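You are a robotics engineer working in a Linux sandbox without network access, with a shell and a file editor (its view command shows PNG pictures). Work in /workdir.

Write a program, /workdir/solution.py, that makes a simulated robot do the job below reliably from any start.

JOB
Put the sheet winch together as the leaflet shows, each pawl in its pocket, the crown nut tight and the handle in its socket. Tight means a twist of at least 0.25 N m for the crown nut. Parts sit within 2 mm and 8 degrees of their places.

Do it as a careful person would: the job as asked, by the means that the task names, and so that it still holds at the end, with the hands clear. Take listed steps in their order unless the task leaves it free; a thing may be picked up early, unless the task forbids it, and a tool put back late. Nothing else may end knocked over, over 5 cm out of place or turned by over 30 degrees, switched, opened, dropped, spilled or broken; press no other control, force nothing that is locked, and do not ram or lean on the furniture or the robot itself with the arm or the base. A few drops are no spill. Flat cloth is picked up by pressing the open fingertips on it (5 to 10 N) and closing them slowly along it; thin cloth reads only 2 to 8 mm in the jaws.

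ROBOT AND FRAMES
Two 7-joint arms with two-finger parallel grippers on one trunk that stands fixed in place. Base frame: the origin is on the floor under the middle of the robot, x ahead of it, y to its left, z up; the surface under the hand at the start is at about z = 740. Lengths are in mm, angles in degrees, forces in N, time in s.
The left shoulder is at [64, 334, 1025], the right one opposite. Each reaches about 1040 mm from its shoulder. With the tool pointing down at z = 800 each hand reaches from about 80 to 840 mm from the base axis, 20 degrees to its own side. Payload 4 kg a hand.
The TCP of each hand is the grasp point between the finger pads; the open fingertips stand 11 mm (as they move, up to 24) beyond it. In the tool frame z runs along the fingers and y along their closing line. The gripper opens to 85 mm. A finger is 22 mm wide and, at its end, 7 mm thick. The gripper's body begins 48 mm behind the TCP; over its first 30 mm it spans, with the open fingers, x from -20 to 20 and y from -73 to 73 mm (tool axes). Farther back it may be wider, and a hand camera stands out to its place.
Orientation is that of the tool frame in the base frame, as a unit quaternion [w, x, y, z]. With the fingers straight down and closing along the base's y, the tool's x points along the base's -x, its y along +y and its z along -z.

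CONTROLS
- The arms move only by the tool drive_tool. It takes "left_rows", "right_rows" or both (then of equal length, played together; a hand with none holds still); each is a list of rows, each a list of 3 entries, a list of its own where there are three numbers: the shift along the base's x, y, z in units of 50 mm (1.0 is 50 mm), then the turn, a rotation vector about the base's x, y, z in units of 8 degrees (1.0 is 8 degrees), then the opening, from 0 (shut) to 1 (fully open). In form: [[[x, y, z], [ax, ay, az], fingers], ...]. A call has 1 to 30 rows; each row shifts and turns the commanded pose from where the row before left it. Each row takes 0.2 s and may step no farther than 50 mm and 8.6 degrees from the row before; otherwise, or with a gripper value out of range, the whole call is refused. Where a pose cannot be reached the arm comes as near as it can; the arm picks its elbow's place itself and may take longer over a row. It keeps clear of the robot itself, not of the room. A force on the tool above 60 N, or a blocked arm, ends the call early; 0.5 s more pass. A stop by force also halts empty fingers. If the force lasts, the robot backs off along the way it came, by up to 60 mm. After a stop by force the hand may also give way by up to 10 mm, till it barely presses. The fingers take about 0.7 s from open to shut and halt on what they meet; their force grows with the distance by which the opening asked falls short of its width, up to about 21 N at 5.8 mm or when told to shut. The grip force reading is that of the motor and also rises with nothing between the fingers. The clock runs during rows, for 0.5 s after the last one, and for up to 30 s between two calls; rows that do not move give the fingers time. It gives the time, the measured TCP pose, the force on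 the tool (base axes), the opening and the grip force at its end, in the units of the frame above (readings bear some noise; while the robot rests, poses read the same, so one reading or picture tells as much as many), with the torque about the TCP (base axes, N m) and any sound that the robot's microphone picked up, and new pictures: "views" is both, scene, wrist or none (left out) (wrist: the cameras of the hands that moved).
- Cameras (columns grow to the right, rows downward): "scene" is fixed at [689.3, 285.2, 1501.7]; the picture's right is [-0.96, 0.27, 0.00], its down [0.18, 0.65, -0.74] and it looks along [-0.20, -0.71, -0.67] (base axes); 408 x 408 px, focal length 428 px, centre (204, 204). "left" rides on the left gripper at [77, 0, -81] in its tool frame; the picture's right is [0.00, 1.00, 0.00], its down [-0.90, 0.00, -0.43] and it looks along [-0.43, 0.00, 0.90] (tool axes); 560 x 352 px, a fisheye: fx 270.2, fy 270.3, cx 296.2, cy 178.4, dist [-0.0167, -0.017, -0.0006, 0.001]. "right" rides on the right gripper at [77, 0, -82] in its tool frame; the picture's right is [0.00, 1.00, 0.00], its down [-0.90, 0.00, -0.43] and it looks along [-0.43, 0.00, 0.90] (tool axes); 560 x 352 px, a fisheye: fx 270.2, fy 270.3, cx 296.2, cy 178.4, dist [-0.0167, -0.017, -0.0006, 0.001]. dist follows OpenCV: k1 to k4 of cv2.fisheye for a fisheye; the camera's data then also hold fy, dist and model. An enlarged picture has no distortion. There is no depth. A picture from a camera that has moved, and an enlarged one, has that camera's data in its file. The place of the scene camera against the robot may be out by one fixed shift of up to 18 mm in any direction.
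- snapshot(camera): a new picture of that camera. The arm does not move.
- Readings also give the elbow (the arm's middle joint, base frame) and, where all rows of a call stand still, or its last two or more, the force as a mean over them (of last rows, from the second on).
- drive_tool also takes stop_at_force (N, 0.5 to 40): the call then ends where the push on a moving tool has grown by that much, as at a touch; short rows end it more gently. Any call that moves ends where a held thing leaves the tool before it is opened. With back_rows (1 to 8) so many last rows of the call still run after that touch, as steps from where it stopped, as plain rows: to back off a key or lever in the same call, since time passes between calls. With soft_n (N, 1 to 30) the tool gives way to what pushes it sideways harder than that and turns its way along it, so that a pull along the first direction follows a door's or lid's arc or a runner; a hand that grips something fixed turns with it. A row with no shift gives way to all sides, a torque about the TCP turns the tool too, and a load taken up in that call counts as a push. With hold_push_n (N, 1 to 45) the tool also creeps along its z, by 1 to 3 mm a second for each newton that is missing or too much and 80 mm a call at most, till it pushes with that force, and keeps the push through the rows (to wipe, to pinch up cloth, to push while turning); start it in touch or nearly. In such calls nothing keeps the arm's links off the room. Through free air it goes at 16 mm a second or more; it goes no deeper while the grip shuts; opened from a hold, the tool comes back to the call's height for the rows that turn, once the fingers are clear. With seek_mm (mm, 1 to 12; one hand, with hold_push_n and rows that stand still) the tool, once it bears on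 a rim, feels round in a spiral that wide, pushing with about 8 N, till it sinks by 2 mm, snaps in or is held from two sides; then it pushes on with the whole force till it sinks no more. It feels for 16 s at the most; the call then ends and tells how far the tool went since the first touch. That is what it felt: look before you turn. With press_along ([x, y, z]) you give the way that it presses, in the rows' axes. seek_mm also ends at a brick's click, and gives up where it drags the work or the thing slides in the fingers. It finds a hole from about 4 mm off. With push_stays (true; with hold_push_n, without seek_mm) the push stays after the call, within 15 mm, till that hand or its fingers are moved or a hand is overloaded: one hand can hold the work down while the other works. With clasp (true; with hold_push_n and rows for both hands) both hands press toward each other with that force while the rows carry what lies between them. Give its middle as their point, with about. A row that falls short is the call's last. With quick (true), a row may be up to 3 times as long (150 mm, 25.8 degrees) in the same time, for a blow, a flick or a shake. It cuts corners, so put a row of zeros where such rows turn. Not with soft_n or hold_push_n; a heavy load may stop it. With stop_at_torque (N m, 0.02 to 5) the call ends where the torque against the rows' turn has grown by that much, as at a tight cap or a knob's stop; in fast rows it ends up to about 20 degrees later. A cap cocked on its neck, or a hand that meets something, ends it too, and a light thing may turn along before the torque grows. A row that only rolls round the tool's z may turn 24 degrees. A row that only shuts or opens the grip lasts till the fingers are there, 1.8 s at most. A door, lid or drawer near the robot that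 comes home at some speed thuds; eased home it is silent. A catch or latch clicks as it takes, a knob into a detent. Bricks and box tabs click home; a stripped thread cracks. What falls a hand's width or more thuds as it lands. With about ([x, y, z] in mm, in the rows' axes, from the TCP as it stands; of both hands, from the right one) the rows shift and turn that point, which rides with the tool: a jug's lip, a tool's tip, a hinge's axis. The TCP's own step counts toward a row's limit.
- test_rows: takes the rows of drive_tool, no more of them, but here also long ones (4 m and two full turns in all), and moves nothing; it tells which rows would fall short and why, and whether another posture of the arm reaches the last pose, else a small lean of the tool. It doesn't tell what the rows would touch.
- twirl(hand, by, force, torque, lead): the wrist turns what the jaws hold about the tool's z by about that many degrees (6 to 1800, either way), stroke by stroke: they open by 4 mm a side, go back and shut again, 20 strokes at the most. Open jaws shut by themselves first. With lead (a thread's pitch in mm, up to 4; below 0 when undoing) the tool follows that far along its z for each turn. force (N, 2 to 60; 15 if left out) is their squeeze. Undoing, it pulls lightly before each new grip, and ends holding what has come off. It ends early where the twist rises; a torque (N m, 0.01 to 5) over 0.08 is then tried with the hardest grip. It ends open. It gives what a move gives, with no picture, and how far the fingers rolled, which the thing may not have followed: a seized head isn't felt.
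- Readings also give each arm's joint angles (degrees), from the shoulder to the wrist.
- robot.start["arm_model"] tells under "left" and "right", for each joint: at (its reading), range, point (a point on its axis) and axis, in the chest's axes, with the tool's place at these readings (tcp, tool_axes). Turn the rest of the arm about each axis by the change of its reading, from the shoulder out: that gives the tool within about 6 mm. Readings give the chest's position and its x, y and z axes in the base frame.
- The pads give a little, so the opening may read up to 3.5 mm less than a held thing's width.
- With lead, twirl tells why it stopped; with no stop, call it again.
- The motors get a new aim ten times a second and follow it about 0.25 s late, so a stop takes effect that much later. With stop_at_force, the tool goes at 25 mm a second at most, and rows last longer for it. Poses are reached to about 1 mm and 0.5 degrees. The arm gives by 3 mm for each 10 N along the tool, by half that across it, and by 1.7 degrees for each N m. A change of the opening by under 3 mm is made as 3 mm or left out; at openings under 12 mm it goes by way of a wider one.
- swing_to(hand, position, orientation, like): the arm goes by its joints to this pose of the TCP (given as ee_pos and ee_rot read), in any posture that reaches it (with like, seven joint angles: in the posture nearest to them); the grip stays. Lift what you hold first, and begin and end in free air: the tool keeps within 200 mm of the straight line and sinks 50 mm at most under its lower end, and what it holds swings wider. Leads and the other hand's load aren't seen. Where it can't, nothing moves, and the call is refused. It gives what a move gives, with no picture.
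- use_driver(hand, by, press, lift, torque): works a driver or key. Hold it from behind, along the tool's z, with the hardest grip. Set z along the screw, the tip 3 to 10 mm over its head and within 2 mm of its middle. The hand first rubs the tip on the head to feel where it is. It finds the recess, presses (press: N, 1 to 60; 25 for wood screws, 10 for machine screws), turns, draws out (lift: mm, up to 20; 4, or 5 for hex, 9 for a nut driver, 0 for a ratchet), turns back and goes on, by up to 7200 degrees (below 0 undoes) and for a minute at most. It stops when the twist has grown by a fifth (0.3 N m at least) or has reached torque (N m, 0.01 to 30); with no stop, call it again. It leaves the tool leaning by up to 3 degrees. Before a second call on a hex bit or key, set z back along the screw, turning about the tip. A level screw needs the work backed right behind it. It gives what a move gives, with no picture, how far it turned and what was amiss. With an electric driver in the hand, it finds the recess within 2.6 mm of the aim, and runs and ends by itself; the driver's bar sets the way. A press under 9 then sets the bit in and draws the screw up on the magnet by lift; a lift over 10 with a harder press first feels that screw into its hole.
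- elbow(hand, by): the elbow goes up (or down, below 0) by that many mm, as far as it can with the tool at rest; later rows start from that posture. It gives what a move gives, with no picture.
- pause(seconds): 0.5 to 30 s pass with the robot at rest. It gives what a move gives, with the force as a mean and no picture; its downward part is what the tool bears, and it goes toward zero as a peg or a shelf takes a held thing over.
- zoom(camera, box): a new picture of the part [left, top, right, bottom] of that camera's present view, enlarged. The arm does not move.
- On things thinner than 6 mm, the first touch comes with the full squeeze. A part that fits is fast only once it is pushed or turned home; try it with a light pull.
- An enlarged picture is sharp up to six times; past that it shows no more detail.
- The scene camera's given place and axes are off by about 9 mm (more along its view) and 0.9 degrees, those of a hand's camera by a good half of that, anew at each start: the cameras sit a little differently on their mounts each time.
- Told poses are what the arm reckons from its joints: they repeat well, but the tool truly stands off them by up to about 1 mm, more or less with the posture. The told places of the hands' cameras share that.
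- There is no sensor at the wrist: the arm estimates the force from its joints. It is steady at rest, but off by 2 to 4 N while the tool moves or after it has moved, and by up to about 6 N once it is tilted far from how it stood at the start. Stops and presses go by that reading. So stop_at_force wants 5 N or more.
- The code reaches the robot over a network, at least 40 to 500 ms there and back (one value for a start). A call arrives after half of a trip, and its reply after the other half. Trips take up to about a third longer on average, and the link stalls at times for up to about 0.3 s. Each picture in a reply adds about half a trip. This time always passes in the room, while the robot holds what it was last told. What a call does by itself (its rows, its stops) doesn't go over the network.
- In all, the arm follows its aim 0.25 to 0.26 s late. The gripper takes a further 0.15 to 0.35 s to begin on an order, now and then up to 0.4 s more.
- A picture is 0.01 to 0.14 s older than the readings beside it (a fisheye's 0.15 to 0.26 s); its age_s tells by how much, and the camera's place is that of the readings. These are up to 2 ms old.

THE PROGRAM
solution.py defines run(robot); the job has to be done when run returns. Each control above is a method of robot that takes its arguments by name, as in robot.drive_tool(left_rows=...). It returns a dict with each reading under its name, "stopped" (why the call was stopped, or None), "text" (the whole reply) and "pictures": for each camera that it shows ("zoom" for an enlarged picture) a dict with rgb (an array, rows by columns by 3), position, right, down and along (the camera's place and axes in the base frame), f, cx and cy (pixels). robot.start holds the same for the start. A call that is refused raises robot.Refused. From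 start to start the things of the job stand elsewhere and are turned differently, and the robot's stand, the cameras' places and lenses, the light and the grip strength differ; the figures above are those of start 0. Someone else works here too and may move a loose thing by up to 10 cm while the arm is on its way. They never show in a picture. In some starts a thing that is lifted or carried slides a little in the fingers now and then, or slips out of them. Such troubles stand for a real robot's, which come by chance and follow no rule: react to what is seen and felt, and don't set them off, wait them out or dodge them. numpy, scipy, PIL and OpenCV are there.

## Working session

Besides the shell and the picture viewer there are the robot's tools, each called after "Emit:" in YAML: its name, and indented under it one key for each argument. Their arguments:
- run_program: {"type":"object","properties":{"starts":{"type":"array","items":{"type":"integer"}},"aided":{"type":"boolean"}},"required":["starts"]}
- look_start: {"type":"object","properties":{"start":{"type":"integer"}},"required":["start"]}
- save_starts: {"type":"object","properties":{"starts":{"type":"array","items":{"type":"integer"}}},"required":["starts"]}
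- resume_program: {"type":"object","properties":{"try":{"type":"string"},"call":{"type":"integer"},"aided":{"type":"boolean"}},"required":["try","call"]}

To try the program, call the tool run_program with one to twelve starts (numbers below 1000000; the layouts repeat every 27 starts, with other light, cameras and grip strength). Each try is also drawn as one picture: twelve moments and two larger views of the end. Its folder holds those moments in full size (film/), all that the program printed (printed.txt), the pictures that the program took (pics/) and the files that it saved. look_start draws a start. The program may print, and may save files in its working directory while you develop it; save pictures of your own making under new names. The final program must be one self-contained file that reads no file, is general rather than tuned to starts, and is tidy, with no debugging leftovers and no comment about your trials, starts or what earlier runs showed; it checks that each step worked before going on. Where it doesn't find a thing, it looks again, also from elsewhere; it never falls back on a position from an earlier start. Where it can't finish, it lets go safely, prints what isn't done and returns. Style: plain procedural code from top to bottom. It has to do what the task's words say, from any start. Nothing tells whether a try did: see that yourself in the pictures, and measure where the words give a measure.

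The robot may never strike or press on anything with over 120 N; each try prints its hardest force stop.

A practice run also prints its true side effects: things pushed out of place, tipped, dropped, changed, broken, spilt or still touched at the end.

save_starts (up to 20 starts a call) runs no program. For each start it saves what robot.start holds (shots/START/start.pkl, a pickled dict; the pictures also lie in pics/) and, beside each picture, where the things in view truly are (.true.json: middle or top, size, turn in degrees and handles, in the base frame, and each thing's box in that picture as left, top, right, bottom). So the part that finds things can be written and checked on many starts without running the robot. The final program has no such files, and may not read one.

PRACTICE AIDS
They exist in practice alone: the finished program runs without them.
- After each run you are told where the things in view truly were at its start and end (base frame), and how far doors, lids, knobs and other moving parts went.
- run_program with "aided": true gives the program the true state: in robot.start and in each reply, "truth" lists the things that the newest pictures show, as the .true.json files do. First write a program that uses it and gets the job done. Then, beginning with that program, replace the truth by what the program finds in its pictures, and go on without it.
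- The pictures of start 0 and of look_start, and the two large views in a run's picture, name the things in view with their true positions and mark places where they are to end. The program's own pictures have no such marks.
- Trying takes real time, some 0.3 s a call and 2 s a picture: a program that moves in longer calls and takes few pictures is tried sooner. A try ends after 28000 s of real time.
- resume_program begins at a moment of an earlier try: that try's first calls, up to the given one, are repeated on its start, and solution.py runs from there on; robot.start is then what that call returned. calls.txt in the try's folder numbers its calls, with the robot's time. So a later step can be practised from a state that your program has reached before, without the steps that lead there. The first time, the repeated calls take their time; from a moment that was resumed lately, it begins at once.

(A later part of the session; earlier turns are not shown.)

```bash
cd /workdir && cat dev/s7_plan.py dev/s8_work.py
```

```text
# ---------------------------------------------------------------- choosing how to hold a thing

BACK = frame(-65 * Z)


def opening_for(width):
    return min(width + 10, OPEN)


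def grasps(kind, grip):
    """The tool poses (in the kind's frame) that take a grip well enough without touching the part elsewhere, and
    what each costs."""
    if grip.grasps is None:
        leans = [*range(-180, 180, 15), -7.5, 7.5, -22.5, 22.5]
        side, lean, depth, aside = np.array(list(itertools.product(
            (1, -1), leans, (-2, 0, 1.5, 3, 4.5, 7, 10, 14), (0, -4, 4, -7, 7)))).T
        y = times(side, grip.line)
        z = turn(lean[:, None] * y) @ -unit(grip.contact)
        x = np.cross(y, z)
        tools = frame(grip.point + (depth - finger_reach(grip.width))[:, None] * z + aside[:, None] * x, np.stack([x, y, z], -1))
        stretch = times(np.linspace(-0.5, 0.5, 21), grip.contact)
        inside = np.minimum(11 - abs(x @ stretch.T - aside[:, None]), depth[:, None] - z @ stretch.T)
        touch = np.clip(inside / 3, 0, 1).mean(1) * size(grip.contact)
        space, skin = hand_space(grip.width + 5, grip.width + 10, 65)[:12], surface(kind.shape, 3)
        good = [k for k in np.flatnonzero(touch > min(3.2, 0.6 * size(grip.contact)))
                if gap(space, moved(inverse(tools[k]), skin)).min() > 1.4]
        cost = grip.cost + 14 / touch + abs(aside) / 25 + x @ grip.point / 100
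        grip.grasps = tools[good], cost[good]
    return grip.grasps


def rise_to_clear(job, thing, pose):
    """How far a thing has to rise from a pose to be above all that stands within its outline."""
    hull, points = moved(pose, thing.kind.hull), cloud(located(job, thing))
    sides = ConvexHull(hull[:, :2]).equations
    within = (points[:, :2] @ sides[:, :2].T + sides[:, 2]).max(1) < 3
    return max(points[within, 2].max(initial=0) - hull[:, 2].min(), 8) + 12


def crowding(room):
    return np.where(room > 1.2, 3 * np.exp(-np.maximum(room, 0) / 2.5), np.inf)


def stop_options(job, hand, width, poses, extras, rises, holds):
    """One end of a carry: the tool at each pose of the thing (rows) with each hold (columns), and the cost so far."""
    tools = poses[:, None] @ holds
    corners = np.concatenate([solid.reshape(-1, 3) for w in (width, opening_for(width)) for solid in hand_solids(w)])
    corners = np.r_[corners, corners * [1, -1, 1]]
    corners = corners[ConvexHull(corners).vertices].astype(np.float32)
    lowest = (tools[..., 2, :3].astype(np.float32) @ corners.T + np.minimum(corners[:, 2], 0) / 15).min(-1)
    cost = (np.reshape(extras, (-1, 1)) + crowding(tools[..., 2, 3] + lowest - job.table) / 2
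            + (angle_between(tools[..., :3, 2], -Z) / 55) ** 2)
    alive = np.isfinite(cost)
    raised = frame(times(np.broadcast_to(np.reshape(rises, (-1, 1)), cost.shape)[alive], Z)) @ tools[alive]
    cost[alive] += np.max([strain(hand, stop) for stop in (tools[alive], tools[alive] @ BACK, raised)], axis=0)
    return SimpleNamespace(tools=tools, plain=cost, cost=cost.copy())


def cheapest(width, costs, ends, points, bound):
    """The best hold and its row at each end, if it costs less than the bound. The room round the hand is measured
    only for the best so far; the nearest point found there is then held against all the other options."""
    space = hand_space(width, opening_for(width), 65)
    while True:
        total = costs + sum(end.cost.min(0) for end in ends)
        if total.min(initial=np.inf) >= bound:
            return None
        column = total.argmin()
        rows = [end.cost[:, column].argmin() for end in ends]
        for end, row in zip(ends, rows):
            local = moved(inverse(end.tools[row, column]), points)
            near = np.flatnonzero((abs(local[:, 0]) < 125) & (abs(local[:, 1]) < 100) & (local[:, 2] < 40))
            rooms = np.array([gap([piece], local[near]) for piece in space])
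            if rooms.min(initial=99) < 10:
                piece, nearest = np.unravel_index(rooms.argmin(), rooms.shape)
                alive = np.isfinite(end.cost) & (total < bound)
                tools = end.tools[alive]
                room = gap([space[piece]], np.einsum("ni,nij->nj", points[near[nearest]] - tools[:, :3, 3], tools[:, :3, :3]))
                end.cost[alive] = np.maximum(end.cost[alive], end.plain[alive] + crowding(room))
        cost = costs[column] + sum(end.cost[row, column] for end, row in zip(ends, rows))
        if cost < min(total[column] + 0.25, bound):
            return cost, column, rows


def plan_carry(job, thing, places):
    """The hand and the grasp (on one of the thing's twin poses) to carry it to one of the places, or None."""
    best, kind, points = None, thing.kind, cloud(located(job, thing))
    twins, rise = thing.pose @ kind.twins, rise_to_clear(job, thing, thing.pose)
    twins = twins[twins[:, 2, 2] > twins[:, 2, 2].max() - 1]
    for grip, hand in itertools.product([grip for grip in kind.grips if grip.exact or not places.exact], job.hands):
        holds, costs = grasps(kind, grip)
        usable = np.flatnonzero(np.isfinite(stop_options(job, hand, grip.width, twins, 0, rise, holds).cost).any(0))
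        usable = usable[np.argsort(costs[usable] + job.chance.uniform(0, 4, len(usable)))[:200000 // len(places.poses)]]
        ends = [stop_options(job, hand, grip.width, *end, holds[usable])
                for end in ((twins, 0, rise), (places.poses, places.extras, places.rises))]
        change = 2 * (not hand.calibrated) + size(hand.tool[:3, 3] - job.base.pose[:3, 3]) / 2000
        found = cheapest(grip.width, costs[usable] + change, ends, points, best.cost if best else np.inf)
        if found:
            cost, column, rows = found
            best = SimpleNamespace(cost=cost, hand=hand, width=grip.width, pose=twins[rows[0]], place=rows[1],
                                   grasp=holds[usable[column]])
    DEBUG("plan", job, thing, places, best)  # DEV
    return best


def plan_put(job, hand, places, favourite):
    """Which of the places suits the load as it now sits in the fingers."""
    extras = places.extras + 2.0 * (np.arange(len(places.poses)) != favourite)
    end = stop_options(job, hand, hand.grip_width, places.poses, extras, places.rises, inverse(hand.hold)[None])
    found = cheapest(hand.grip_width, np.zeros(1), [end], cloud(located(job)), np.inf)
    return found[2][0] if found else None


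def seat_places(job, thing, seat):
    """A part's seat in all its guises; a ring on the post may also be let go above its seat, to slide down."""
    height = seat[2, 3] - job.table
    lifts = np.arange(0, max(112 - height, 1), 8) if len(thing.kind.twins) >= 24 else np.zeros(1)
    twins = thing.kind.twins[thing.kind.twins[:, 2, 2] > 0]
    poses = (frame(times(lifts, Z))[:, None] @ seat @ twins).reshape(-1, 4, 4)
    lifts = np.repeat(lifts, len(twins))
    return SimpleNamespace(poses=poses, extras=lifts / 18, rises=rise_to_clear(job, thing, seat) - lifts, exact=True)


def free_places(job, thing):
    """Poses on free spots of the bench: better upright, or so near it that the thing settles upright when let go."""
    kind, bench = thing.kind, job.base.pose
    off = np.array([angle_between(kind.twins[:, :3, :3] @ up, Z).min() for up in kind.rests])
    upright = kind.rests[off.argmin()]
    tilts = [tilt * null_space([upright]) @ axis for tilt in (20, 40, 55) for axis in circle(1, corners=1 if kind.round else 8)]
    groups = [resting(kind, [up], range(0, 360, 30)) for up in [*kind.rests, *(turn(tilts) @ upright)]]
    groups = [group if len(group) > 1 else spun(times(range(0, 360, 30), Z)) @ group for group in groups]
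    attitudes, extras = np.concatenate(groups), np.repeat(np.r_[off / 9, off.min() / 9 + size(tilts) / 7], 12)
    free = np.zeros((241, 101), np.uint8)
    free[14:-14, 2:-8] = 1
    taken = np.round((moved(inverse(bench), cloud(located(job)))[:, :2] + [200, 600]) / 5).astype(int)
    free[np.clip(taken[:, 1], 0, 240), np.clip(taken[:, 0], 0, 100)] = 0
    distance = 5 * cv2.distanceTransform(free, cv2.DIST_L2, 5)
    spots = grid_of(range(-130, 260, 25), range(-450, 451, 25))
    outline = swept(attitudes, surface(kind.shape, 16))[..., :2]
    room = np.array([pick_pixels(distance, (outline + spot[:2] + [200, 600]) / 5).min(1) for spot in spots])
    far = np.max([size(moved(bench, spots) - hand.shoulder) for hand in job.hands], axis=0)
    cost = np.where(room > 9, 6 * np.exp(-room / 25), 99) + (far / 150 + job.chance.uniform(0, 0.7, len(spots)))[:, None]
    chosen = np.array([(cost + 99 * (side * spots[:, 1:2] < 0)).argmin(0) for side in (1, -1)])
    extras = (extras + np.take_along_axis(cost, chosen, 0)).ravel()
    poses = (bench @ frame(spots[chosen]) @ attitudes).reshape(-1, 4, 4)[extras < 99]
    return SimpleNamespace(poses=poses, extras=extras[extras < 99], rises=np.full(len(poses), 30.0), exact=False)


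# ---------------------------------------------------------------- picking and putting

def around(thing, pose, margin):
    return (moved(pose, thing.kind.hull)[:, None] + margin * sphere(12)).reshape(-1, 3)


def back_off(job, hand, opening):
    set_fingers(job, hand, opening)
    play(job, hand, rows_along(hand, [hand.tool @ BACK], 15) + still(hand, 2))


def pick_up(job, thing, plan):
    """Look at the thing from close by, grip it and lift it clear."""
    hand, kind = plan.hand, thing.kind
    calibrate(job, hand)
    hand.opening, tool = opening_for(plan.width), plan.pose @ plan.grasp
    travel(job, hand, tool @ BACK, [tool])
    view = look(job, hand, around(thing, plan.pose, 12))
    pose, score = best_fit(kind.shape, plan.pose, [view], covers_of(job, thing), 3, (5, 5, 0.3, 0.6, 0.6, 5), 3)
    DEBUG("view", "pick", view, kind, pose, score, plan.pose)  # DEV
    rise = rise_to_clear(job, thing, pose)
    lose(thing)
    hand.shunned.append(tool)
    if score < FOUND:
        raise Trouble("the %s is not where it was" % kind.name)
    tool = pose @ plan.grasp
    if creep(job, hand, [tool @ frame(-45 * Z), tool], force=10) < 3:
        set_fingers(job, hand, 0)
    DEBUG("grip", hand.width, plan.width, hand.tool[:3, 3] - tool[:3, 3])  # DEV
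    if not -4 < hand.width - plan.width < 2:
        back_off(job, hand, opening_for(plan.width))
        raise Trouble("the %s was not gripped" % kind.name)
    hand.shunned.pop()
    hand.load, hand.hold, hand.grip_width = thing, inverse(hand.tool) @ pose, plan.width
    if creep(job, hand, [frame(rise * Z) @ hand.tool], force=18) > 5:
        creep(job, hand, [tool])
        hand.load = None
        hand.shunned.append(tool)
        back_off(job, hand, opening_for(plan.width))
        raise Trouble("the %s does not come up" % kind.name)


def align(job, view, covers, point):
    """Move the view so that the base shows where it is known to be. Gives the shift that this makes at a point."""
    pose, score = refine(job.base.kind.shape, job.base.pose, [view], covers, 1.5, (1, 1, 1, 0.1, 0.1, 0.1))
    correction = job.base.pose @ inverse(pose)
    shift = moved(correction, point) - point
    DEBUG("align", shift, score)  # DEV
    if score < FOUND or size(shift) > 4:
        return np.zeros(3)
    view.pose = correction @ view.pose
    return shift


def measure_hold(job, hand, goal):
    """See how the load sits in the fingers and, if the base is near, where the hand truly is."""
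    thing, pose = hand.load, hand.tool @ hand.hold
    at_base = size((goal - job.base.pose)[:2, 3]) < 60
    plinth = moved(job.base.pose, grid_of((-70, 70), (-70, 70)) + 20 * Z)
    view = look(job, hand, np.r_[around(thing, pose, 10), plinth[:4 * at_base]])
    fit, score = best_fit(thing.kind.shape, pose, [view], covers_of(job), 3, (1.5, 1.5, 1.5, 2, 2, 2), 4)
    if score < FOUND + 0.1:
        fit, score = max((fit, score), best_fit(thing.kind.shape, pose, [view], covers_of(job), 6, LOOSE, 25),
                         key=lambda result: result[1])
    DEBUG("view", "held", view, thing.kind, fit, score, pose)  # DEV
    if score < FOUND:
        return False
    hand.hold = inverse(hand.tool) @ fit
    if at_base:
        shift = align(job, view, covers_of(job, job.base) + [(thing.kind.shape, fit)], goal[:3, 3])
        hand.offset, hand.tool = hand.offset + shift, frame(shift) @ hand.tool
    return True


def hold_over(job, hand, places, place):
    """Bring the load over one of the places and check its hold there. Gives the tool poses over it and at it."""
    for looks in range(4):
        tool = places.poses[place] @ inverse(hand.hold)
        if looks and (size(tool[:3, 3] - aim[:3, 3]) > 5 or size(turn_vector(tool[:3, :3] @ aim[:3, :3].T)) > 5):
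            place = plan_put(job, hand, places, place)
            if place is None:
                break
            tool = places.poses[place] @ inverse(hand.hold)
        elif looks:
            return frame(places.rises[place] * Z) @ tool, tool
        aim = tool
        travel(job, hand, frame(places.rises[place] * Z) @ tool, [tool])
        if not measure_hold(job, hand, places.poses[place]) and places.exact:
            break
    raise Trouble("the %s sits badly in the fingers" % hand.load.kind.name)


def release(job, hand):
    thing, hand.load = hand.load, None
    thing.pose = hand.tool @ hand.hold
    back_off(job, hand, opening_for(hand.grip_width))


def put_down(job, hand, places, place):
    thing = hand.load
    creep(job, hand, hold_over(job, hand, places, place), step=4, force=6)
    release(job, hand)
    search_round(job, middle_of(thing))


def move_aside(job, thing):
    """Lay a thing on a free spot, as upright as can be. Tells whether there is a way to do so."""
    places = free_places(job, thing)
    plan = plan_carry(job, thing, places) if len(places.poses) else None
    if plan:
        job.disturbed.append(middle_of(thing))
        pick_up(job, thing, plan)
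        put_down(job, plan.hand, places, plan.place)
    return bool(plan)


def insert(job, hand, places, place):
    """Lower the load into its place, feeling for the way in where it catches, and let it go."""
    for _ in range(3):
        over, tool = hold_over(job, hand, places, place)
        creep(job, hand, [over, tool], step=4, force=7)
        for _ in range(2):
            DEBUG("lowered", hand.tool[:3, 3] - tool[:3, 3])  # DEV
            if hand.tool[2, 3] - tool[2, 3] > 2.5:
                play(job, hand, still(hand, 3), hold_push_n=8, seek_mm=3, press_along=[0, 0, -1])
                creep(job, hand, [frame((tool[2, 3] - hand.tool[2, 3]) * Z) @ hand.tool], step=4, force=9)
        if hand.tool[2, 3] - tool[2, 3] <= 2.5:
            return release(job, hand)
        creep(job, hand, [frame((over[2, 3] - hand.tool[2, 3]) * Z) @ hand.tool], force=20)
    raise Trouble("the %s does not go in" % hand.load.kind.name)


def sits(job, thing, seat, views):
    """Whether the views show the thing in its seat."""
    for view in views:
        align(job, view, covers_of(job, job.base, thing) + [(thing.kind.shape, seat)], seat[:3, 3])
    pose, score = best_fit(thing.kind.shape, seat, views, covers_of(job, thing), 1 + thing.kind.shape.radius / 20,
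                           (0.5, 0.5, 1.5, 2, 2, 2), 4)
    DEBUG("view", "seat", views[0], thing.kind, pose, score, seat)  # DEV
    off = inverse(seat) @ pose
    askew = angle_between(off[:3, 2], Z) if thing.kind.round else size(turn_vector(off[:3, :3]))
    return score > FOUND and size(off[:2, 3]) < 2 and abs(off[2, 3]) < 3 and askew < 8


def check_seat(job, hand, thing, seat):
    """Look whether the thing sits; if in doubt, from other sides too. If it does not, find it on the post."""
    points = np.r_[around(thing, seat, 10), moved(job.base.pose, grid_of((-70, 70), (-70, 70)) + 20 * Z)]
    thing.pose, thing.fixed = seat, True
    if sits(job, thing, seat, [look(job, hand, points)]):
        return
    views = views_round(job, moved(job.base.pose, 80 * Z), 100 + thing.kind.shape.radius, 1.0)
    if sits(job, thing, seat, views):
        return
    fits = [best_fit(thing.kind.shape, frame(lift * Z) @ seat, views, covers_of(job, thing), 4, LOOSE, 2)
            for lift in np.arange(0, job.table + 180 - seat[2, 3], 6)]
    (thing.pose, score), thing.fixed = max(fits, key=lambda fit: fit[1]), False
    if score < FOUND + 0.06:
        lose(thing)
    raise Trouble("the %s is not in its seat" % thing.kind.name)


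# ---------------------------------------------------------------- the job

def on_top_of(job, thing):
    """The uppermost of the loose things that lie on this one, or None."""
    below, pile = thing, [thing]
    while True:
        points, eye = cloud([below])[:-1], middle_of(below) + 3000 * Z
        above = [other for other in loose(job, *pile) if in_sight(eye, points, [(other.kind.shape, other.pose)]).mean() < 0.98]
        if not above:
            return None if below is thing else below
        below = above[0]
        pile.append(below)


def find_parts(job, name):
    """The loose parts of a kind. Where things were lost or disturbed it looks again, then all over the bench, and
    at last under the things that could hide one."""
    def found():
        return [thing for thing in loose(job) if thing.kind.name == name]

    for thing in job.things:
        if thing.pose is None and thing.last is not None:
            spot, thing.last = thing.last, None
            search_round(job, spot)
    while job.disturbed:
        search_round(job, job.disturbed.pop())
    if not found():
        survey(job)
    for thing in sorted(loose(job), key=lambda thing: -thing.kind.shape.radius)[:4]:
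        if not found() and thing.pose is not None and move_aside(job, on_top_of(job, thing) or thing):
            search_round(job, job.disturbed.pop())
    if not found():
        raise Trouble("no %s was found" % name)
    return found()


def fit_part(job, name, seat):
    """Bring a part to its seat. If none can go there as it lies, make that possible first."""
    for _ in range(5):
        things = sorted(find_parts(job, name), key=lambda thing: size(middle_of(thing) - seat[:3, 3]))
        for thing in things:
            places = seat_places(job, thing, seat)
            plan = None if on_top_of(job, thing) else plan_carry(job, thing, places)
            if plan:
                pick_up(job, thing, plan)
                insert(job, plan.hand, places, plan.place)
                return check_seat(job, plan.hand, thing, seat)
        tree = cKDTree(cloud(things[:1])[:-1])
        near = [other for other in loose(job, things[0]) if tree.query(cloud([other]))[0].min() < 50]
        if not any(move_aside(job, on_top_of(job, thing) or thing) for thing in things[:1] + near):
            break
    raise Trouble("there is no way to take hold of the %s" % name)


def clear_base(job):
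    """Take away whatever lies on the base, where it would be in the way."""
    for thing in sorted(loose(job), key=lambda thing: -middle_of(thing)[2]):
        if thing.pose is not None and size(cloud([thing])[:, :2] - job.base.pose[:2, 3]).min() < 62:
            move_aside(job, on_top_of(job, thing) or thing)


def tighten_nut(job, seat):
    """Run the nut down its thread until the twist rises, and see that it is down."""
    nut = next(thing for thing in job.things if thing.kind.name == "crown nut")
    if nut.pose is None or size((nut.pose - seat)[:2, 3]) > 3:
        fit_part(job, "crown nut", seat @ frame(THREAD * Z))
    tools = frame(np.r_[seat[:2, 3], middle_of(nut)[2] - 2.5 + finger_reach(44)], turn(times(range(0, 360, 10), Z)) @ turn(180 * X))
    costs = np.array([strain(hand, tools) + strain(hand, tools @ frame(-40 * Z)) for hand in job.hands])
    side, turned = np.unravel_index(costs.argmin(), costs.shape)
    hand, tool = job.hands[side], tools[turned]
    calibrate(job, hand)
    hand.opening = opening_for(44)
    travel(job, hand, tool @ frame(-40 * Z), [tool])
    if creep(job, hand, [tool]) > 3:
        back_off(job, hand, hand.opening)
        raise Trouble("the fingers do not get round the crown nut")
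    for _ in range(4):
        reply = note(job, job.robot.twirl(hand=hand.name, by=720, force=20, torque=NUT_TORQUE, lead=PITCH))
        DEBUG("twirl", reply["stopped"], hand.tool[:3, 3] - tool[:3, 3], reply["text"].split("right_elbow")[-1])  # DEV
        if reply["stopped"]:
            break
    back_off(job, hand, max(hand.width, hand.opening))
    check_seat(job, hand, nut, seat)
    if "rose to the torque" not in str(reply["stopped"]):
        raise Trouble("the crown nut is not tight")


def let_go(job):
    """Lay down whatever a hand still holds: on a free spot, or else gently on what lies below it."""
    for hand in job.hands:
        with suppress(Trouble, job.robot.Refused):
            places = hand.load and free_places(job, hand.load)
            place = plan_put(job, hand, places, None) if places and len(places.poses) else None
            if place is not None:
                put_down(job, hand, places, place)
        with suppress(Trouble, job.robot.Refused):
            if hand.load:
                creep(job, hand, [frame((job.table - hand.tool[2, 3]) * Z) @ hand.tool], force=6)
                job.disturbed.append(hand.tool[:3, 3])
                release(job, hand)


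def persist(job, step, *arguments):
    """Try a step until it has worked. Tells whether it has."""
    for attempt in range(10):
        try:
            if attempt % 3 == 2 and job.surveys:
                survey(job)
            step(job, *arguments)
            return True
        except (Trouble, job.robot.Refused) as trouble:
            print("Trying again:", trouble)
            let_go(job)
    return False


def park_hands(job):
    for hand in sorted(job.hands, key=lambda hand: -abs(hand.tool[1, 3])):
        park(job, hand)


NUT_TORQUE, PITCH, THREAD = 0.45, 1.5, 6

SEATS = [*[("pawl", spun(angle * Z) @ frame([33.5, 0, 28])) for angle in (45, -45, 135, -135)],
         *[(name, frame(height * Z)) for name, height in (
             ("spindle", 71), ("thrust washer", 41), ("roller bearing", 45), ("bearing spacer", 67), ("roller bearing", 77),
             ("drum", 34), ("wide-bore jaw", 91), ("stripper ring", 96), ("crown jaw", 107), ("nylon washer", 121),
             ("feeder arm", 125.5), ("crown nut", 134.5 + THREAD))],
         ("handle", frame(168 * Z, turn(-90 * Z)))]


def assemble(job):
    """Go through the leaflet's steps. Tells what is not done."""
    if not (persist(job, park_hands) and persist(job, find_base) and persist(job, survey)):
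        return ["fit the " + name for name, _ in SEATS]
    for number, (name, seat) in enumerate(SEATS):
        later = ["fit the " + name for name, _ in SEATS[number + 1:]]
        DEBUG("step", job, number, name)  # DEV
        persist(job, clear_base)
        if not persist(job, fit_part, name, job.base.pose @ seat):
            return ["fit the " + name] + later
        if name == "crown nut" and not persist(job, tighten_nut, job.base.pose @ seat @ frame(-THREAD * Z)):
            return ["tighten the crown nut"] + later
        for hand in job.hands:
            hand.shunned.clear()
    return []


def run(robot):
    kinds, fixtures = make_kinds(), ["base", "racks", "leaflet"]
    things = [SimpleNamespace(kind=kinds[name], pose=None, last=None, fixed=name in fixtures)
              for name in fixtures + [name for name, _ in SEATS]]
    job = SimpleNamespace(robot=robot, hands=[make_hand(robot.start, name) for name in ("left", "right")], things=things,
                          base=things[0], racks=things[1], table=740.0, heading=0.0, surveys=0, disturbed=[],
                          chance=np.random.default_rng(0))
    note(job, robot.start)
    undone = assemble(job)
    persist(job, park_hands)
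    print("Not done: " + ", ".join(undone) if undone else "The winch is together.")
```

```bash
cd /workdir && cat dev/s5_motion.py dev/s6_find.py
```

```text
# ---------------------------------------------------------------- moving the arms

class Trouble(Exception):
    """A step did not go as it should."""


OPEN = 85.2
AT_EASE = [-60, 12, 0, 83, 0, 85, 0]
CAMERA = frame([76.9, 0, -81.5], turn(-25.49 * Y) @ turn(90 * Z))


def make_hand(start, name):
    model = start["arm_model"][name]
    shoulder, elbow, wrist = np.array(model["point"])[[1, 3, 5]]
    return SimpleNamespace(name=name, shoulder=np.r_[model["point"][0][:2], shoulder[2]] + start["chest position"],
                           links=(size(elbow - shoulder), size(wrist - elbow), size(model["tcp"] - wrist)),
                           roll_sign=-np.sign(np.dot(model["axis"][6], model["tool_axes"][2])),
                           lens=start["pictures"][name], mount=np.eye(4), calibrated=False, offset=np.zeros(3),
                           reading_offset=np.zeros(3), opening=OPEN, load=None, shunned=[])


def note(job, reply):
    """Take over the readings of a reply."""
    for hand in job.hands:
        axes = Rotation.from_quat(np.roll(reply[hand.name + "_ee_rot"], -1)).as_matrix()
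        hand.reading = np.array(reply[hand.name + "_ee_pos"])
        hand.tool = frame(hand.reading + hand.reading_offset + hand.offset, axes)
        hand.width = reply[hand.name + "_gripper_width"]
        hand.joints = np.array(reply[hand.name + "_joint angles"])
        hand.elbow = np.array(reply[hand.name + "_elbow"])
    return reply


def posture(hand, tools):
    """For tool poses, with the elbow on top: the arm's stretch (mm), its three wrist angles and the elbow's place."""
    upper, fore, last = hand.links
    x, y, z, place = np.moveaxis(tools[..., :3, :], -1, 0)
    wrist = place - last * z - hand.shoulder
    stretch, out = size(wrist), unit(wrist)
    side = unit(np.cross(Z, out))
    ahead = np.clip((stretch ** 2 + fore ** 2 - upper ** 2) / (2 * stretch * fore), -1, 1)[..., None]
    forearm = ahead * out - np.sqrt(1 - ahead ** 2) * np.cross(out, side)
    twist = np.degrees(np.arctan2(np.sum(z * side, -1), np.sum(z * np.cross(side, forearm), -1)))
    roll = np.degrees(np.arctan2(np.sum(forearm * y, -1), np.sum(forearm * x, -1)))
    return stretch, twist, angle_between(forearm, z), roll, hand.shoulder + wrist - fore * forearm


def spare(hand, tools):
    """How far tool poses stay from each limit of the arm: 1 is ample, 0 the least to plan with, -0.5 the stop."""
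    stretch, twist, bend, roll, _ = posture(hand, tools)
    return np.array([(hand.links[0] + hand.links[1] - 8 - stretch) / 15, (stretch - 275) / 30, (110 - abs(twist)) / 30,
                     (bend - 15) / 12, (114 - bend) / 6, (158 - abs(roll)) / 30])


def strain(hand, tools):
    """How awkward tool poses are: about 0 at ease, 1 near a limit, infinite beyond; more near poses that failed."""
    left = spare(hand, tools)
    cost = np.where(left.min(0) > 0, np.exp(-np.maximum(left, 0)).sum(0), np.inf)
    for failed in hand.shunned:
        cost = cost + 4 * np.exp(-np.sum(((tools - failed) / [0.7, 0.7, 0.7, 120]) ** 2, (-1, -2)))
    return cost


def glide(hand, start, goal, step):
    """Poses on the straight way to the goal, eased in and out; the tool rolls the way round that its last joint allows."""
    lean = turn_between(start[:3, 2], goal[:3, 2])
    short = bearing((turn(lean) @ start[:3, :3]).T @ goal[:3, 0])
    for roll in (short, short - np.copysign(360, short)):
        count = int(max(size(goal[:3, 3] - start[:3, 3]), np.hypot(size(lean), roll) * 5.5) / step) + 3
        pace = np.minimum(np.minimum(np.arange(count), np.arange(count)[::-1]) + 0.5, 2)
        share = np.r_[0, np.cumsum(pace)] / pace.sum()
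        poses = frame(start[:3, 3] + times(share, goal[:3, 3] - start[:3, 3]),
                      turn(times(share, lean)) @ start[:3, :3] @ turn(times(share * roll, Z)))
        rolls = np.r_[hand.roll_sign * hand.joints[6] if start is hand.tool else 0, posture(hand, poses)[3]]
        if abs(np.unwrap(rolls, period=360)[-1]) < 180 or abs(short) < 10:
            break
    return poses[1:]


def route(job, hand, goal):
    """Corners of a way to a tool pose on which the hand and its load stay clear of everything, or None."""
    def room(poses, floor=0):
        places = swept(poses, points)
        return np.minimum(tree.query(places, distance_upper_bound=23)[0], places[..., 2] - job.table - floor).min(-1)

    def free(first, last, least, floor=0):
        poses = glide(hand, first, last, 14)
        need = np.minimum(least + 0.1 * size(poses[:, :3, 3] - first[:3, 3]), 22)
        return ((spare(hand, poses) > limit).all()
                and all((room(poses[k::5], floor) >= need[k::5]).all() for k in range(min(5, len(poses)))))

    def ways_out(end):
        aside = np.r_[[[0, 0]], circle(35, corners=6), circle(90, corners=6), circle(180, corners=6)]
        poses = frame([[x, y, z] for z in (0, 30, 60, 100, 150, 220) for x, y in aside]) @ end
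        poses = poses[(spare(hand, poses) > limit + 0.1).all(0)]
        return [pose for pose in poses if room(pose, 85) >= 22], max(min(room(end), 22) - 3, 0)

    start, tree = hand.tool, cKDTree(cloud(located(job)), balanced_tree=False)
    points = gripper(round(max(hand.width, hand.opening))).points
    if hand.load:
        points = np.r_[points, moved(hand.hold, surface(hand.load.kind.shape, 8))]
    limit = np.minimum(np.minimum(spare(hand, start), spare(hand, goal)), 0)[:, None] - 0.2
    (outs, least_out), (ins, least_in) = ways_out(start), ways_out(goal)
    out_free = lru_cache(None)(lambda i: free(start, outs[i], least_out))
    in_free = lru_cache(None)(lambda j: free(goal, ins[j], least_in))
    pairs = sorted(itertools.product(range(len(outs)), range(len(ins))), key=lambda pair: (
        size(np.diff(np.array([start, outs[pair[0]], ins[pair[1]], goal])[:, :3, 3], axis=0)) @ [1.5, 1, 1.5]))
    for i, j in pairs[:100] + pairs[100::7]:
        if out_free(i) and in_free(j) and free(outs[i], ins[j], 22, 75):
            corners = [start, outs[i], ins[j], goal]
            return [pose for before, pose in zip(corners, corners[1:]) if not np.allclose(before, pose)] or [goal]
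    return None


def still(hand, count):
    return [[[0, 0, 0], [0, 0, 0], float(hand.opening / OPEN)]] * count


def rows_along(hand, corners, step):
    poses = [hand.tool]
    for corner in corners:
        poses.extend(glide(hand, poses[-1], corner, step))
    return [[((after[:3, 3] - before[:3, 3]) / 50).tolist(), (turn_vector(after[:3, :3] @ before[:3, :3].T) / 8).tolist(),
             float(hand.opening / OPEN)] for before, after in zip(poses, poses[1:])]


def play(job, hand, rows, **options):
    """Run rows and see that the load is still there. Tells why the arm stopped early, if it did."""
    for first in range(0, len(rows), 30):
        reply = note(job, job.robot.drive_tool(**{hand.name + "_rows": rows[first:first + 30]}, **options))
        if hand.load and ("left the tool" in str(reply["stopped"]) or hand.width < hand.grip_width / 2):
            thing, hand.load = hand.load, None
            thing.last = hand.tool[:3, 3]
            raise Trouble("the %s slipped out of the fingers" % thing.kind.name)
        if reply["stopped"]:
            return reply["stopped"]
    return None


def creep(job, hand, corners, step=5, force=8):
    """Move gently and stop at a touch. Tells how far the tool stays from the end."""
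    play(job, hand, rows_along(hand, corners, step) + still(hand, 1), stop_at_force=force)
    return size(hand.tool[:3, 3] - corners[-1][:3, 3])


def set_fingers(job, hand, opening):
    hand.opening = min(opening, OPEN)
    play(job, hand, still(hand, 5))


def try_to_go(job, hand, goal, then=()):
    """Go to a pose round all that is known, if the arm can get there and on to the further poses."""
    if size(posture(hand, hand.tool)[4] - hand.elbow) > 90:
        with suppress(job.robot.Refused):
            note(job, job.robot.elbow(hand=hand.name, by=float(posture(hand, hand.tool)[4][2] - hand.elbow[2] + 10)))
    corners = route(job, hand, goal)
    DEBUG("route", hand, goal, corners)  # DEV
    if corners is None:
        return False
    trials = (rows_along(hand, [*corners, *then], step) for step in itertools.count(45, 15))
    if "fall short" in job.robot.test_rows(**{hand.name + "_rows": next(rows for rows in trials if len(rows) <= 30)})["text"]:
        return False
    rows = rows_along(hand, corners, 36 if hand.load else 45) + still(hand, 2)
    for row in [] if hand.load or len(corners) < 2 else rows[:len(rows_along(hand, corners[:1], 45))]:
        row[2] = float(np.clip(hand.width / OPEN, 0, 1))
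    stopped = play(job, hand, rows)
    if stopped:
        hand.shunned.append(goal)
        raise Trouble("the %s hand was stopped: %s" % (hand.name, stopped))
    return size(hand.tool[:3, 3] - goal[:3, 3]) < 6


def park(job, hand):
    """Bring the hand out to its own side, with the arm at ease."""
    way = turn(np.sign(hand.shoulder[1]) * 60 * Z)
    goal = frame(hand.shoulder + way @ [400, 0, 75], way @ turn(180 * X))
    if size(hand.tool[:3, 3] - goal[:3, 3]) > 20:
        above = [frame(np.r_[hand.tool[:2, 3] + share * (hand.shoulder - hand.tool[:3, 3])[:2], goal[2, 3]], hand.tool[:3, :3])
                 for share in (0.1, 0.3, -0.2)]
        if not any(try_to_go(job, hand, pose) for pose in [goal, *above]) and hand.tool[2, 3] < job.table + 260:
            raise Trouble("the %s hand cannot get clear" % hand.name)
    if size(hand.tool[:3, 3] - goal[:3, 3]) > 20 or abs(hand.joints - AT_EASE).max() > 45:
        note(job, job.robot.swing_to(hand=hand.name, position=goal[:3, 3].tolist(), like=AT_EASE,
                                     orientation=np.roll(Rotation.from_matrix(goal[:3, :3]).as_quat(), 1).tolist()))


def travel(job, hand, goal, then=()):
    """Bring the tool to a pose, with the other hand out of the way."""
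    park(job, next(other for other in job.hands if other is not hand))
    if try_to_go(job, hand, goal, then):
        return
    if abs(hand.joints[2]) > 45:
        park(job, hand)
        if try_to_go(job, hand, goal, then):
            return
    hand.shunned.append([goal, *then][-1])
    raise Trouble("the %s hand cannot get there" % hand.name)


# ---------------------------------------------------------------- taking pictures

def zoom_box(hand, points):
    """The square of the hand's fisheye picture that holds the points."""
    lens, local = hand.lens, moved(inverse(hand.tool @ CAMERA @ hand.mount), points)
    angle = np.minimum(np.arctan2(size(local[:, :2]), local[:, 2]), 1.4)[:, None]
    angle = angle * np.polyval([*lens["dist"][::-1], 1], angle ** 2)
    limit = np.array(lens["rgb"].shape[1::-1])
    pixels = np.clip(unit(local[:, :2]) * angle * [lens["f"], lens["fy"]] + [lens["cx"], lens["cy"]], 0, limit)
    half = int(np.clip(np.ptp(pixels, axis=0).max() / 2, 55, limit[1] / 2 - 1))
    middle = np.clip((pixels.min(0) + pixels.max(0)) / 2, half, limit - half).astype(int)
    return np.r_[middle - half, middle + half].tolist()


def look(job, hand, points=None):
    """A view of the points, or of all that lies ahead of the fingers. The camera's told place is finer than the
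    reading of the tool's pose, so it is taken over."""
    middle = int(hand.lens["cx"])
    boxes = [[middle + left, top, middle + left + 134, top + 134] for left in (-195, -67, 61) for top in (0, 124)]
    view = make_view([job.robot.zoom(camera=hand.name, box=box)["pictures"]["zoom"]
                      for box in (boxes if points is None else [zoom_box(hand, points)])])
    view.told = frame(hand.offset) @ view.pose
    view.pose, hand.tool = view.told @ hand.mount, view.told @ inverse(CAMERA)
    hand.reading_offset = hand.tool[:3, 3] - hand.offset - hand.reading
    view.covers = [(gripper(round(hand.width)).shape, hand.tool)]
    return view


def go_to_view(job, hand, target, distance, wish, heading=None):
    """Bring the hand's camera to look at a point, as nearly as possible from the wished direction."""
    grid = list(itertools.product(range(0, 360, 20), range(0, 61, 10), range(0, 360, 20)))
    axes = Rotation.from_euler("ZYZ", grid, degrees=True).as_matrix()
    tools = frame(target + distance * axes[:, :, 2], axes @ turn(170 * X)) @ inverse(CAMERA @ hand.mount)
    cost = angle_between(axes[:, :, 2], wish) / 10 + abs(posture(hand, tools)[3]) / 100
    if heading is not None:
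        cost += angle_between(tools[:, :3, 1], np.cross(heading, Z)) / 20
    points, hand.opening = cloud(located(job))[::5], OPEN
    for _ in range(5):
        total = cost + 2 * strain(hand, tools)
        for tool in tools[np.argsort(total)[:np.isfinite(total).sum()]]:
            if gap(hand_space(OPEN, OPEN, 1), moved(inverse(tool), points)).min() > 30:
                with suppress(Trouble):
                    return travel(job, hand, tool)
                break
    raise Trouble("the %s hand cannot look there" % hand.name)


# ---------------------------------------------------------------- finding things

def grid_of(xs, ys):
    return np.array([[x, y, 0.0] for x in xs for y in ys])


def nearest_hand(job, point):
    return min(job.hands, key=lambda hand: size(hand.shoulder - point) - 120 * hand.calibrated)


def base_in(job, view, area, yaws, cell):
    """The best fit of the base in a view, and its score."""
    kind = job.base.kind
    peaks = rough_poses(kind, resting(kind, [Z], yaws), [(view, trace_edges(view))], area, job.table, cell, 40 * cell)
    fits = [best_fit(kind.shape, pose, [view], covers_of(job, job.base), 6, (30, 30, 5, 1, 1, 3), 6)
            for pose in best_apart(kind, peaks, 4)]
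    return max(fits, key=lambda fit: fit[1], default=(None, 0))


def outlooks(job):
    """Wide views: first from the fixed camera, then from the hands all round the robot."""
    height, width = job.robot.start["pictures"]["scene"]["rgb"].shape[:2]
    boxes = np.array([[x, y, x + 0.52, y + 0.52] for x in (0, 0.48) for y in (0, 0.48)]) * [width, height, width, height]
    yield make_view([job.robot.zoom(camera="scene", box=box)["pictures"]["zoom"] for box in boxes.astype(int).tolist()])
    for angle in (0, 30, 60, -30, -60):
        target = turn(angle * Z) @ [620, 0, job.table]
        hand = nearest_hand(job, target)
        go_to_view(job, hand, target, 480, Z, turn(angle * Z) @ X)
        yield look(job, hand)


def find_base(job):
    """Roughly find the base. The racks beside it tell which of its four sides is the front."""
    def merit(pose):
        return (best_fit(job.racks.kind.shape, pose, [view], [], 10, (9, 9, 9, 1, 1, 2), 4)[1]
                + 0.15 * pose[:2, 0] @ unit(pose[:2, 3]))

    for view in outlooks(job):
        pose, score = base_in(job, view, grid_of(range(0, 1001, 100), range(-1000, 1001, 100)), range(0, 90, 5), 5)
        DEBUG("view", "base", view, job.base.kind, pose, score)  # DEV
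        if score > FOUND:
            job.base.pose = job.racks.pose = max(pose @ job.base.kind.twins, key=merit)
            job.heading = bearing(job.base.pose[:3, 0])
            return
    raise Trouble("the winch's base was not found")


def solve_mount(shape, views, fits):
    """How the camera sits against its told place so that all views show the base in one level pose; that pose; and
    the largest disagreement that is left (mm)."""
    def poses(v):
        return frame(v[:3], turn(v[3:6])), frame(v[6:9]) @ fits[0] @ spun(v[9:])

    def misfit(v):
        mount, pose = poses(v)
        seen = [moved(view.told @ mount @ inverse(view.pose) @ fit, points) for view, fit in zip(views, fits)]
        return np.r_[(seen - moved(pose, points)).ravel(), v[:3] / 15, v[3:6] / 1.5, 3000 * pose[2, :2]]

    points = shape.middle + 70 * np.r_[np.eye(3), -np.eye(3)]
    solution = least_squares(misfit, np.zeros(12))
    return *poses(solution.x), abs(solution.fun[:-8]).max()


def calibrate(job, hand):
    """Measure how the hand's camera sits, from views of the base. The first hand also fixes where the base is."""
    views, fits = [], []
    for angle in () if hand.calibrated else (-90, 0, 90, 45, -45, -120, 120):
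        middle = moved(job.base.pose, 55 * Z)
        go_to_view(job, hand, middle, 300, turn(angle * Z) @ unit((hand.shoulder - middle) * [1, 1, 0]) * 0.8 + Z)
        view = look(job, hand, middle + 110 * SIDES)
        pose, score = base_in(job, view, middle + grid_of((-50, 0, 50), (-50, 0, 50)), [job.heading], 2.5)
        DEBUG("view", "calibrate", view, job.base.kind, pose, score)  # DEV
        if score > FOUND:
            views, fits = views[-2:] + [view], fits[-2:] + [pose]
        if len(views) < 3:
            continue
        mount, pose, disagreement = solve_mount(job.base.kind.shape, views, fits)
        DEBUG("mount", mount[:3, 3], turn_vector(mount[:3, :3]), pose[:3, 3], disagreement)  # DEV
        if disagreement < 1.5:
            if not any(other.calibrated for other in job.hands):
                job.base.pose = job.racks.pose = pose
                job.table, job.heading = pose[2, 3], bearing(pose[:3, 0])
            hand.mount, hand.offset, hand.calibrated = mount, job.base.pose[:3, 3] - pose[:3, 3], True
            hand.tool = frame(hand.offset) @ hand.tool
            break
    if not hand.calibrated:
        raise Trouble("the %s camera does not see the base well" % hand.name)


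def review(job, views):
    """Bring the loose things that the views should show up to date; those that are gone count as lost."""
    for thing in loose(job):
        middle, covers = middle_of(thing), covers_of(job, thing)
        if sum(pick_pixels(view.seen, project(view, middle)) and in_sight(view.pose[:3, 3], middle[None], covers + view.covers)[0]
               for view in views) >= 2:
            pose, score = best_fit(thing.kind.shape, thing.pose, views, covers, 2, LOOSE, 2)
            DEBUG("review", thing.kind, pose, score, 0)  # DEV
            if score > FOUND:
                thing.pose = pose
            else:
                lose(thing)


def survey(job):
    """Look over the whole bench, each time from somewhat different places, and find what is missing."""
    shift = turn(137 * job.surveys * Z) @ [70 * bool(job.surveys), 0, 0]
    stations, views = list(moved(job.base.pose, grid_of((-70, 180), (-390, -130, 130, 390)) + shift)), []
    job.surveys += 1
    shares = [(hand, [station for station in stations if nearest_hand(job, station) is hand]) for hand in job.hands]
    for hand, share in sorted(shares, key=lambda pair: size(pair[0].tool[:3, 3] - job.base.pose[:3, 3])):
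        while share:
            station = share.pop(int(np.argmin(size(share - hand.tool[:3, 3]))))
            with suppress(Trouble):
                calibrate(job, hand)
                go_to_view(job, hand, station, 400, Z, job.base.pose[:3, 0])
                views.append(look(job, hand))
    review(job, views)
    search(job, views, moved(job.base.pose, grid_of(range(-200, 351, 25), range(-520, 521, 25))), 2 * (job.surveys > 1))


def views_round(job, target, radius, slope):
    """Three views of a spot from different sides."""
    hand, views = nearest_hand(job, target), []
    calibrate(job, hand)
    for angle in np.array([-100, 0, 100]) + job.chance.uniform(-30, 30):
        go_to_view(job, hand, target, 330, turn(angle * Z) @ unit((hand.shoulder - target) * [1, 1, 0]) * slope + Z)
        views.append(look(job, hand, target + radius * SIDES))
    return views


def search_round(job, spot):
    spot = np.r_[spot[:2], job.table + 15]
    views = views_round(job, spot, 150, 0.5)
    review(job, views)
    search(job, views, spot + grid_of(range(-120, 121, 40), range(-120, 121, 40)), 2)
```

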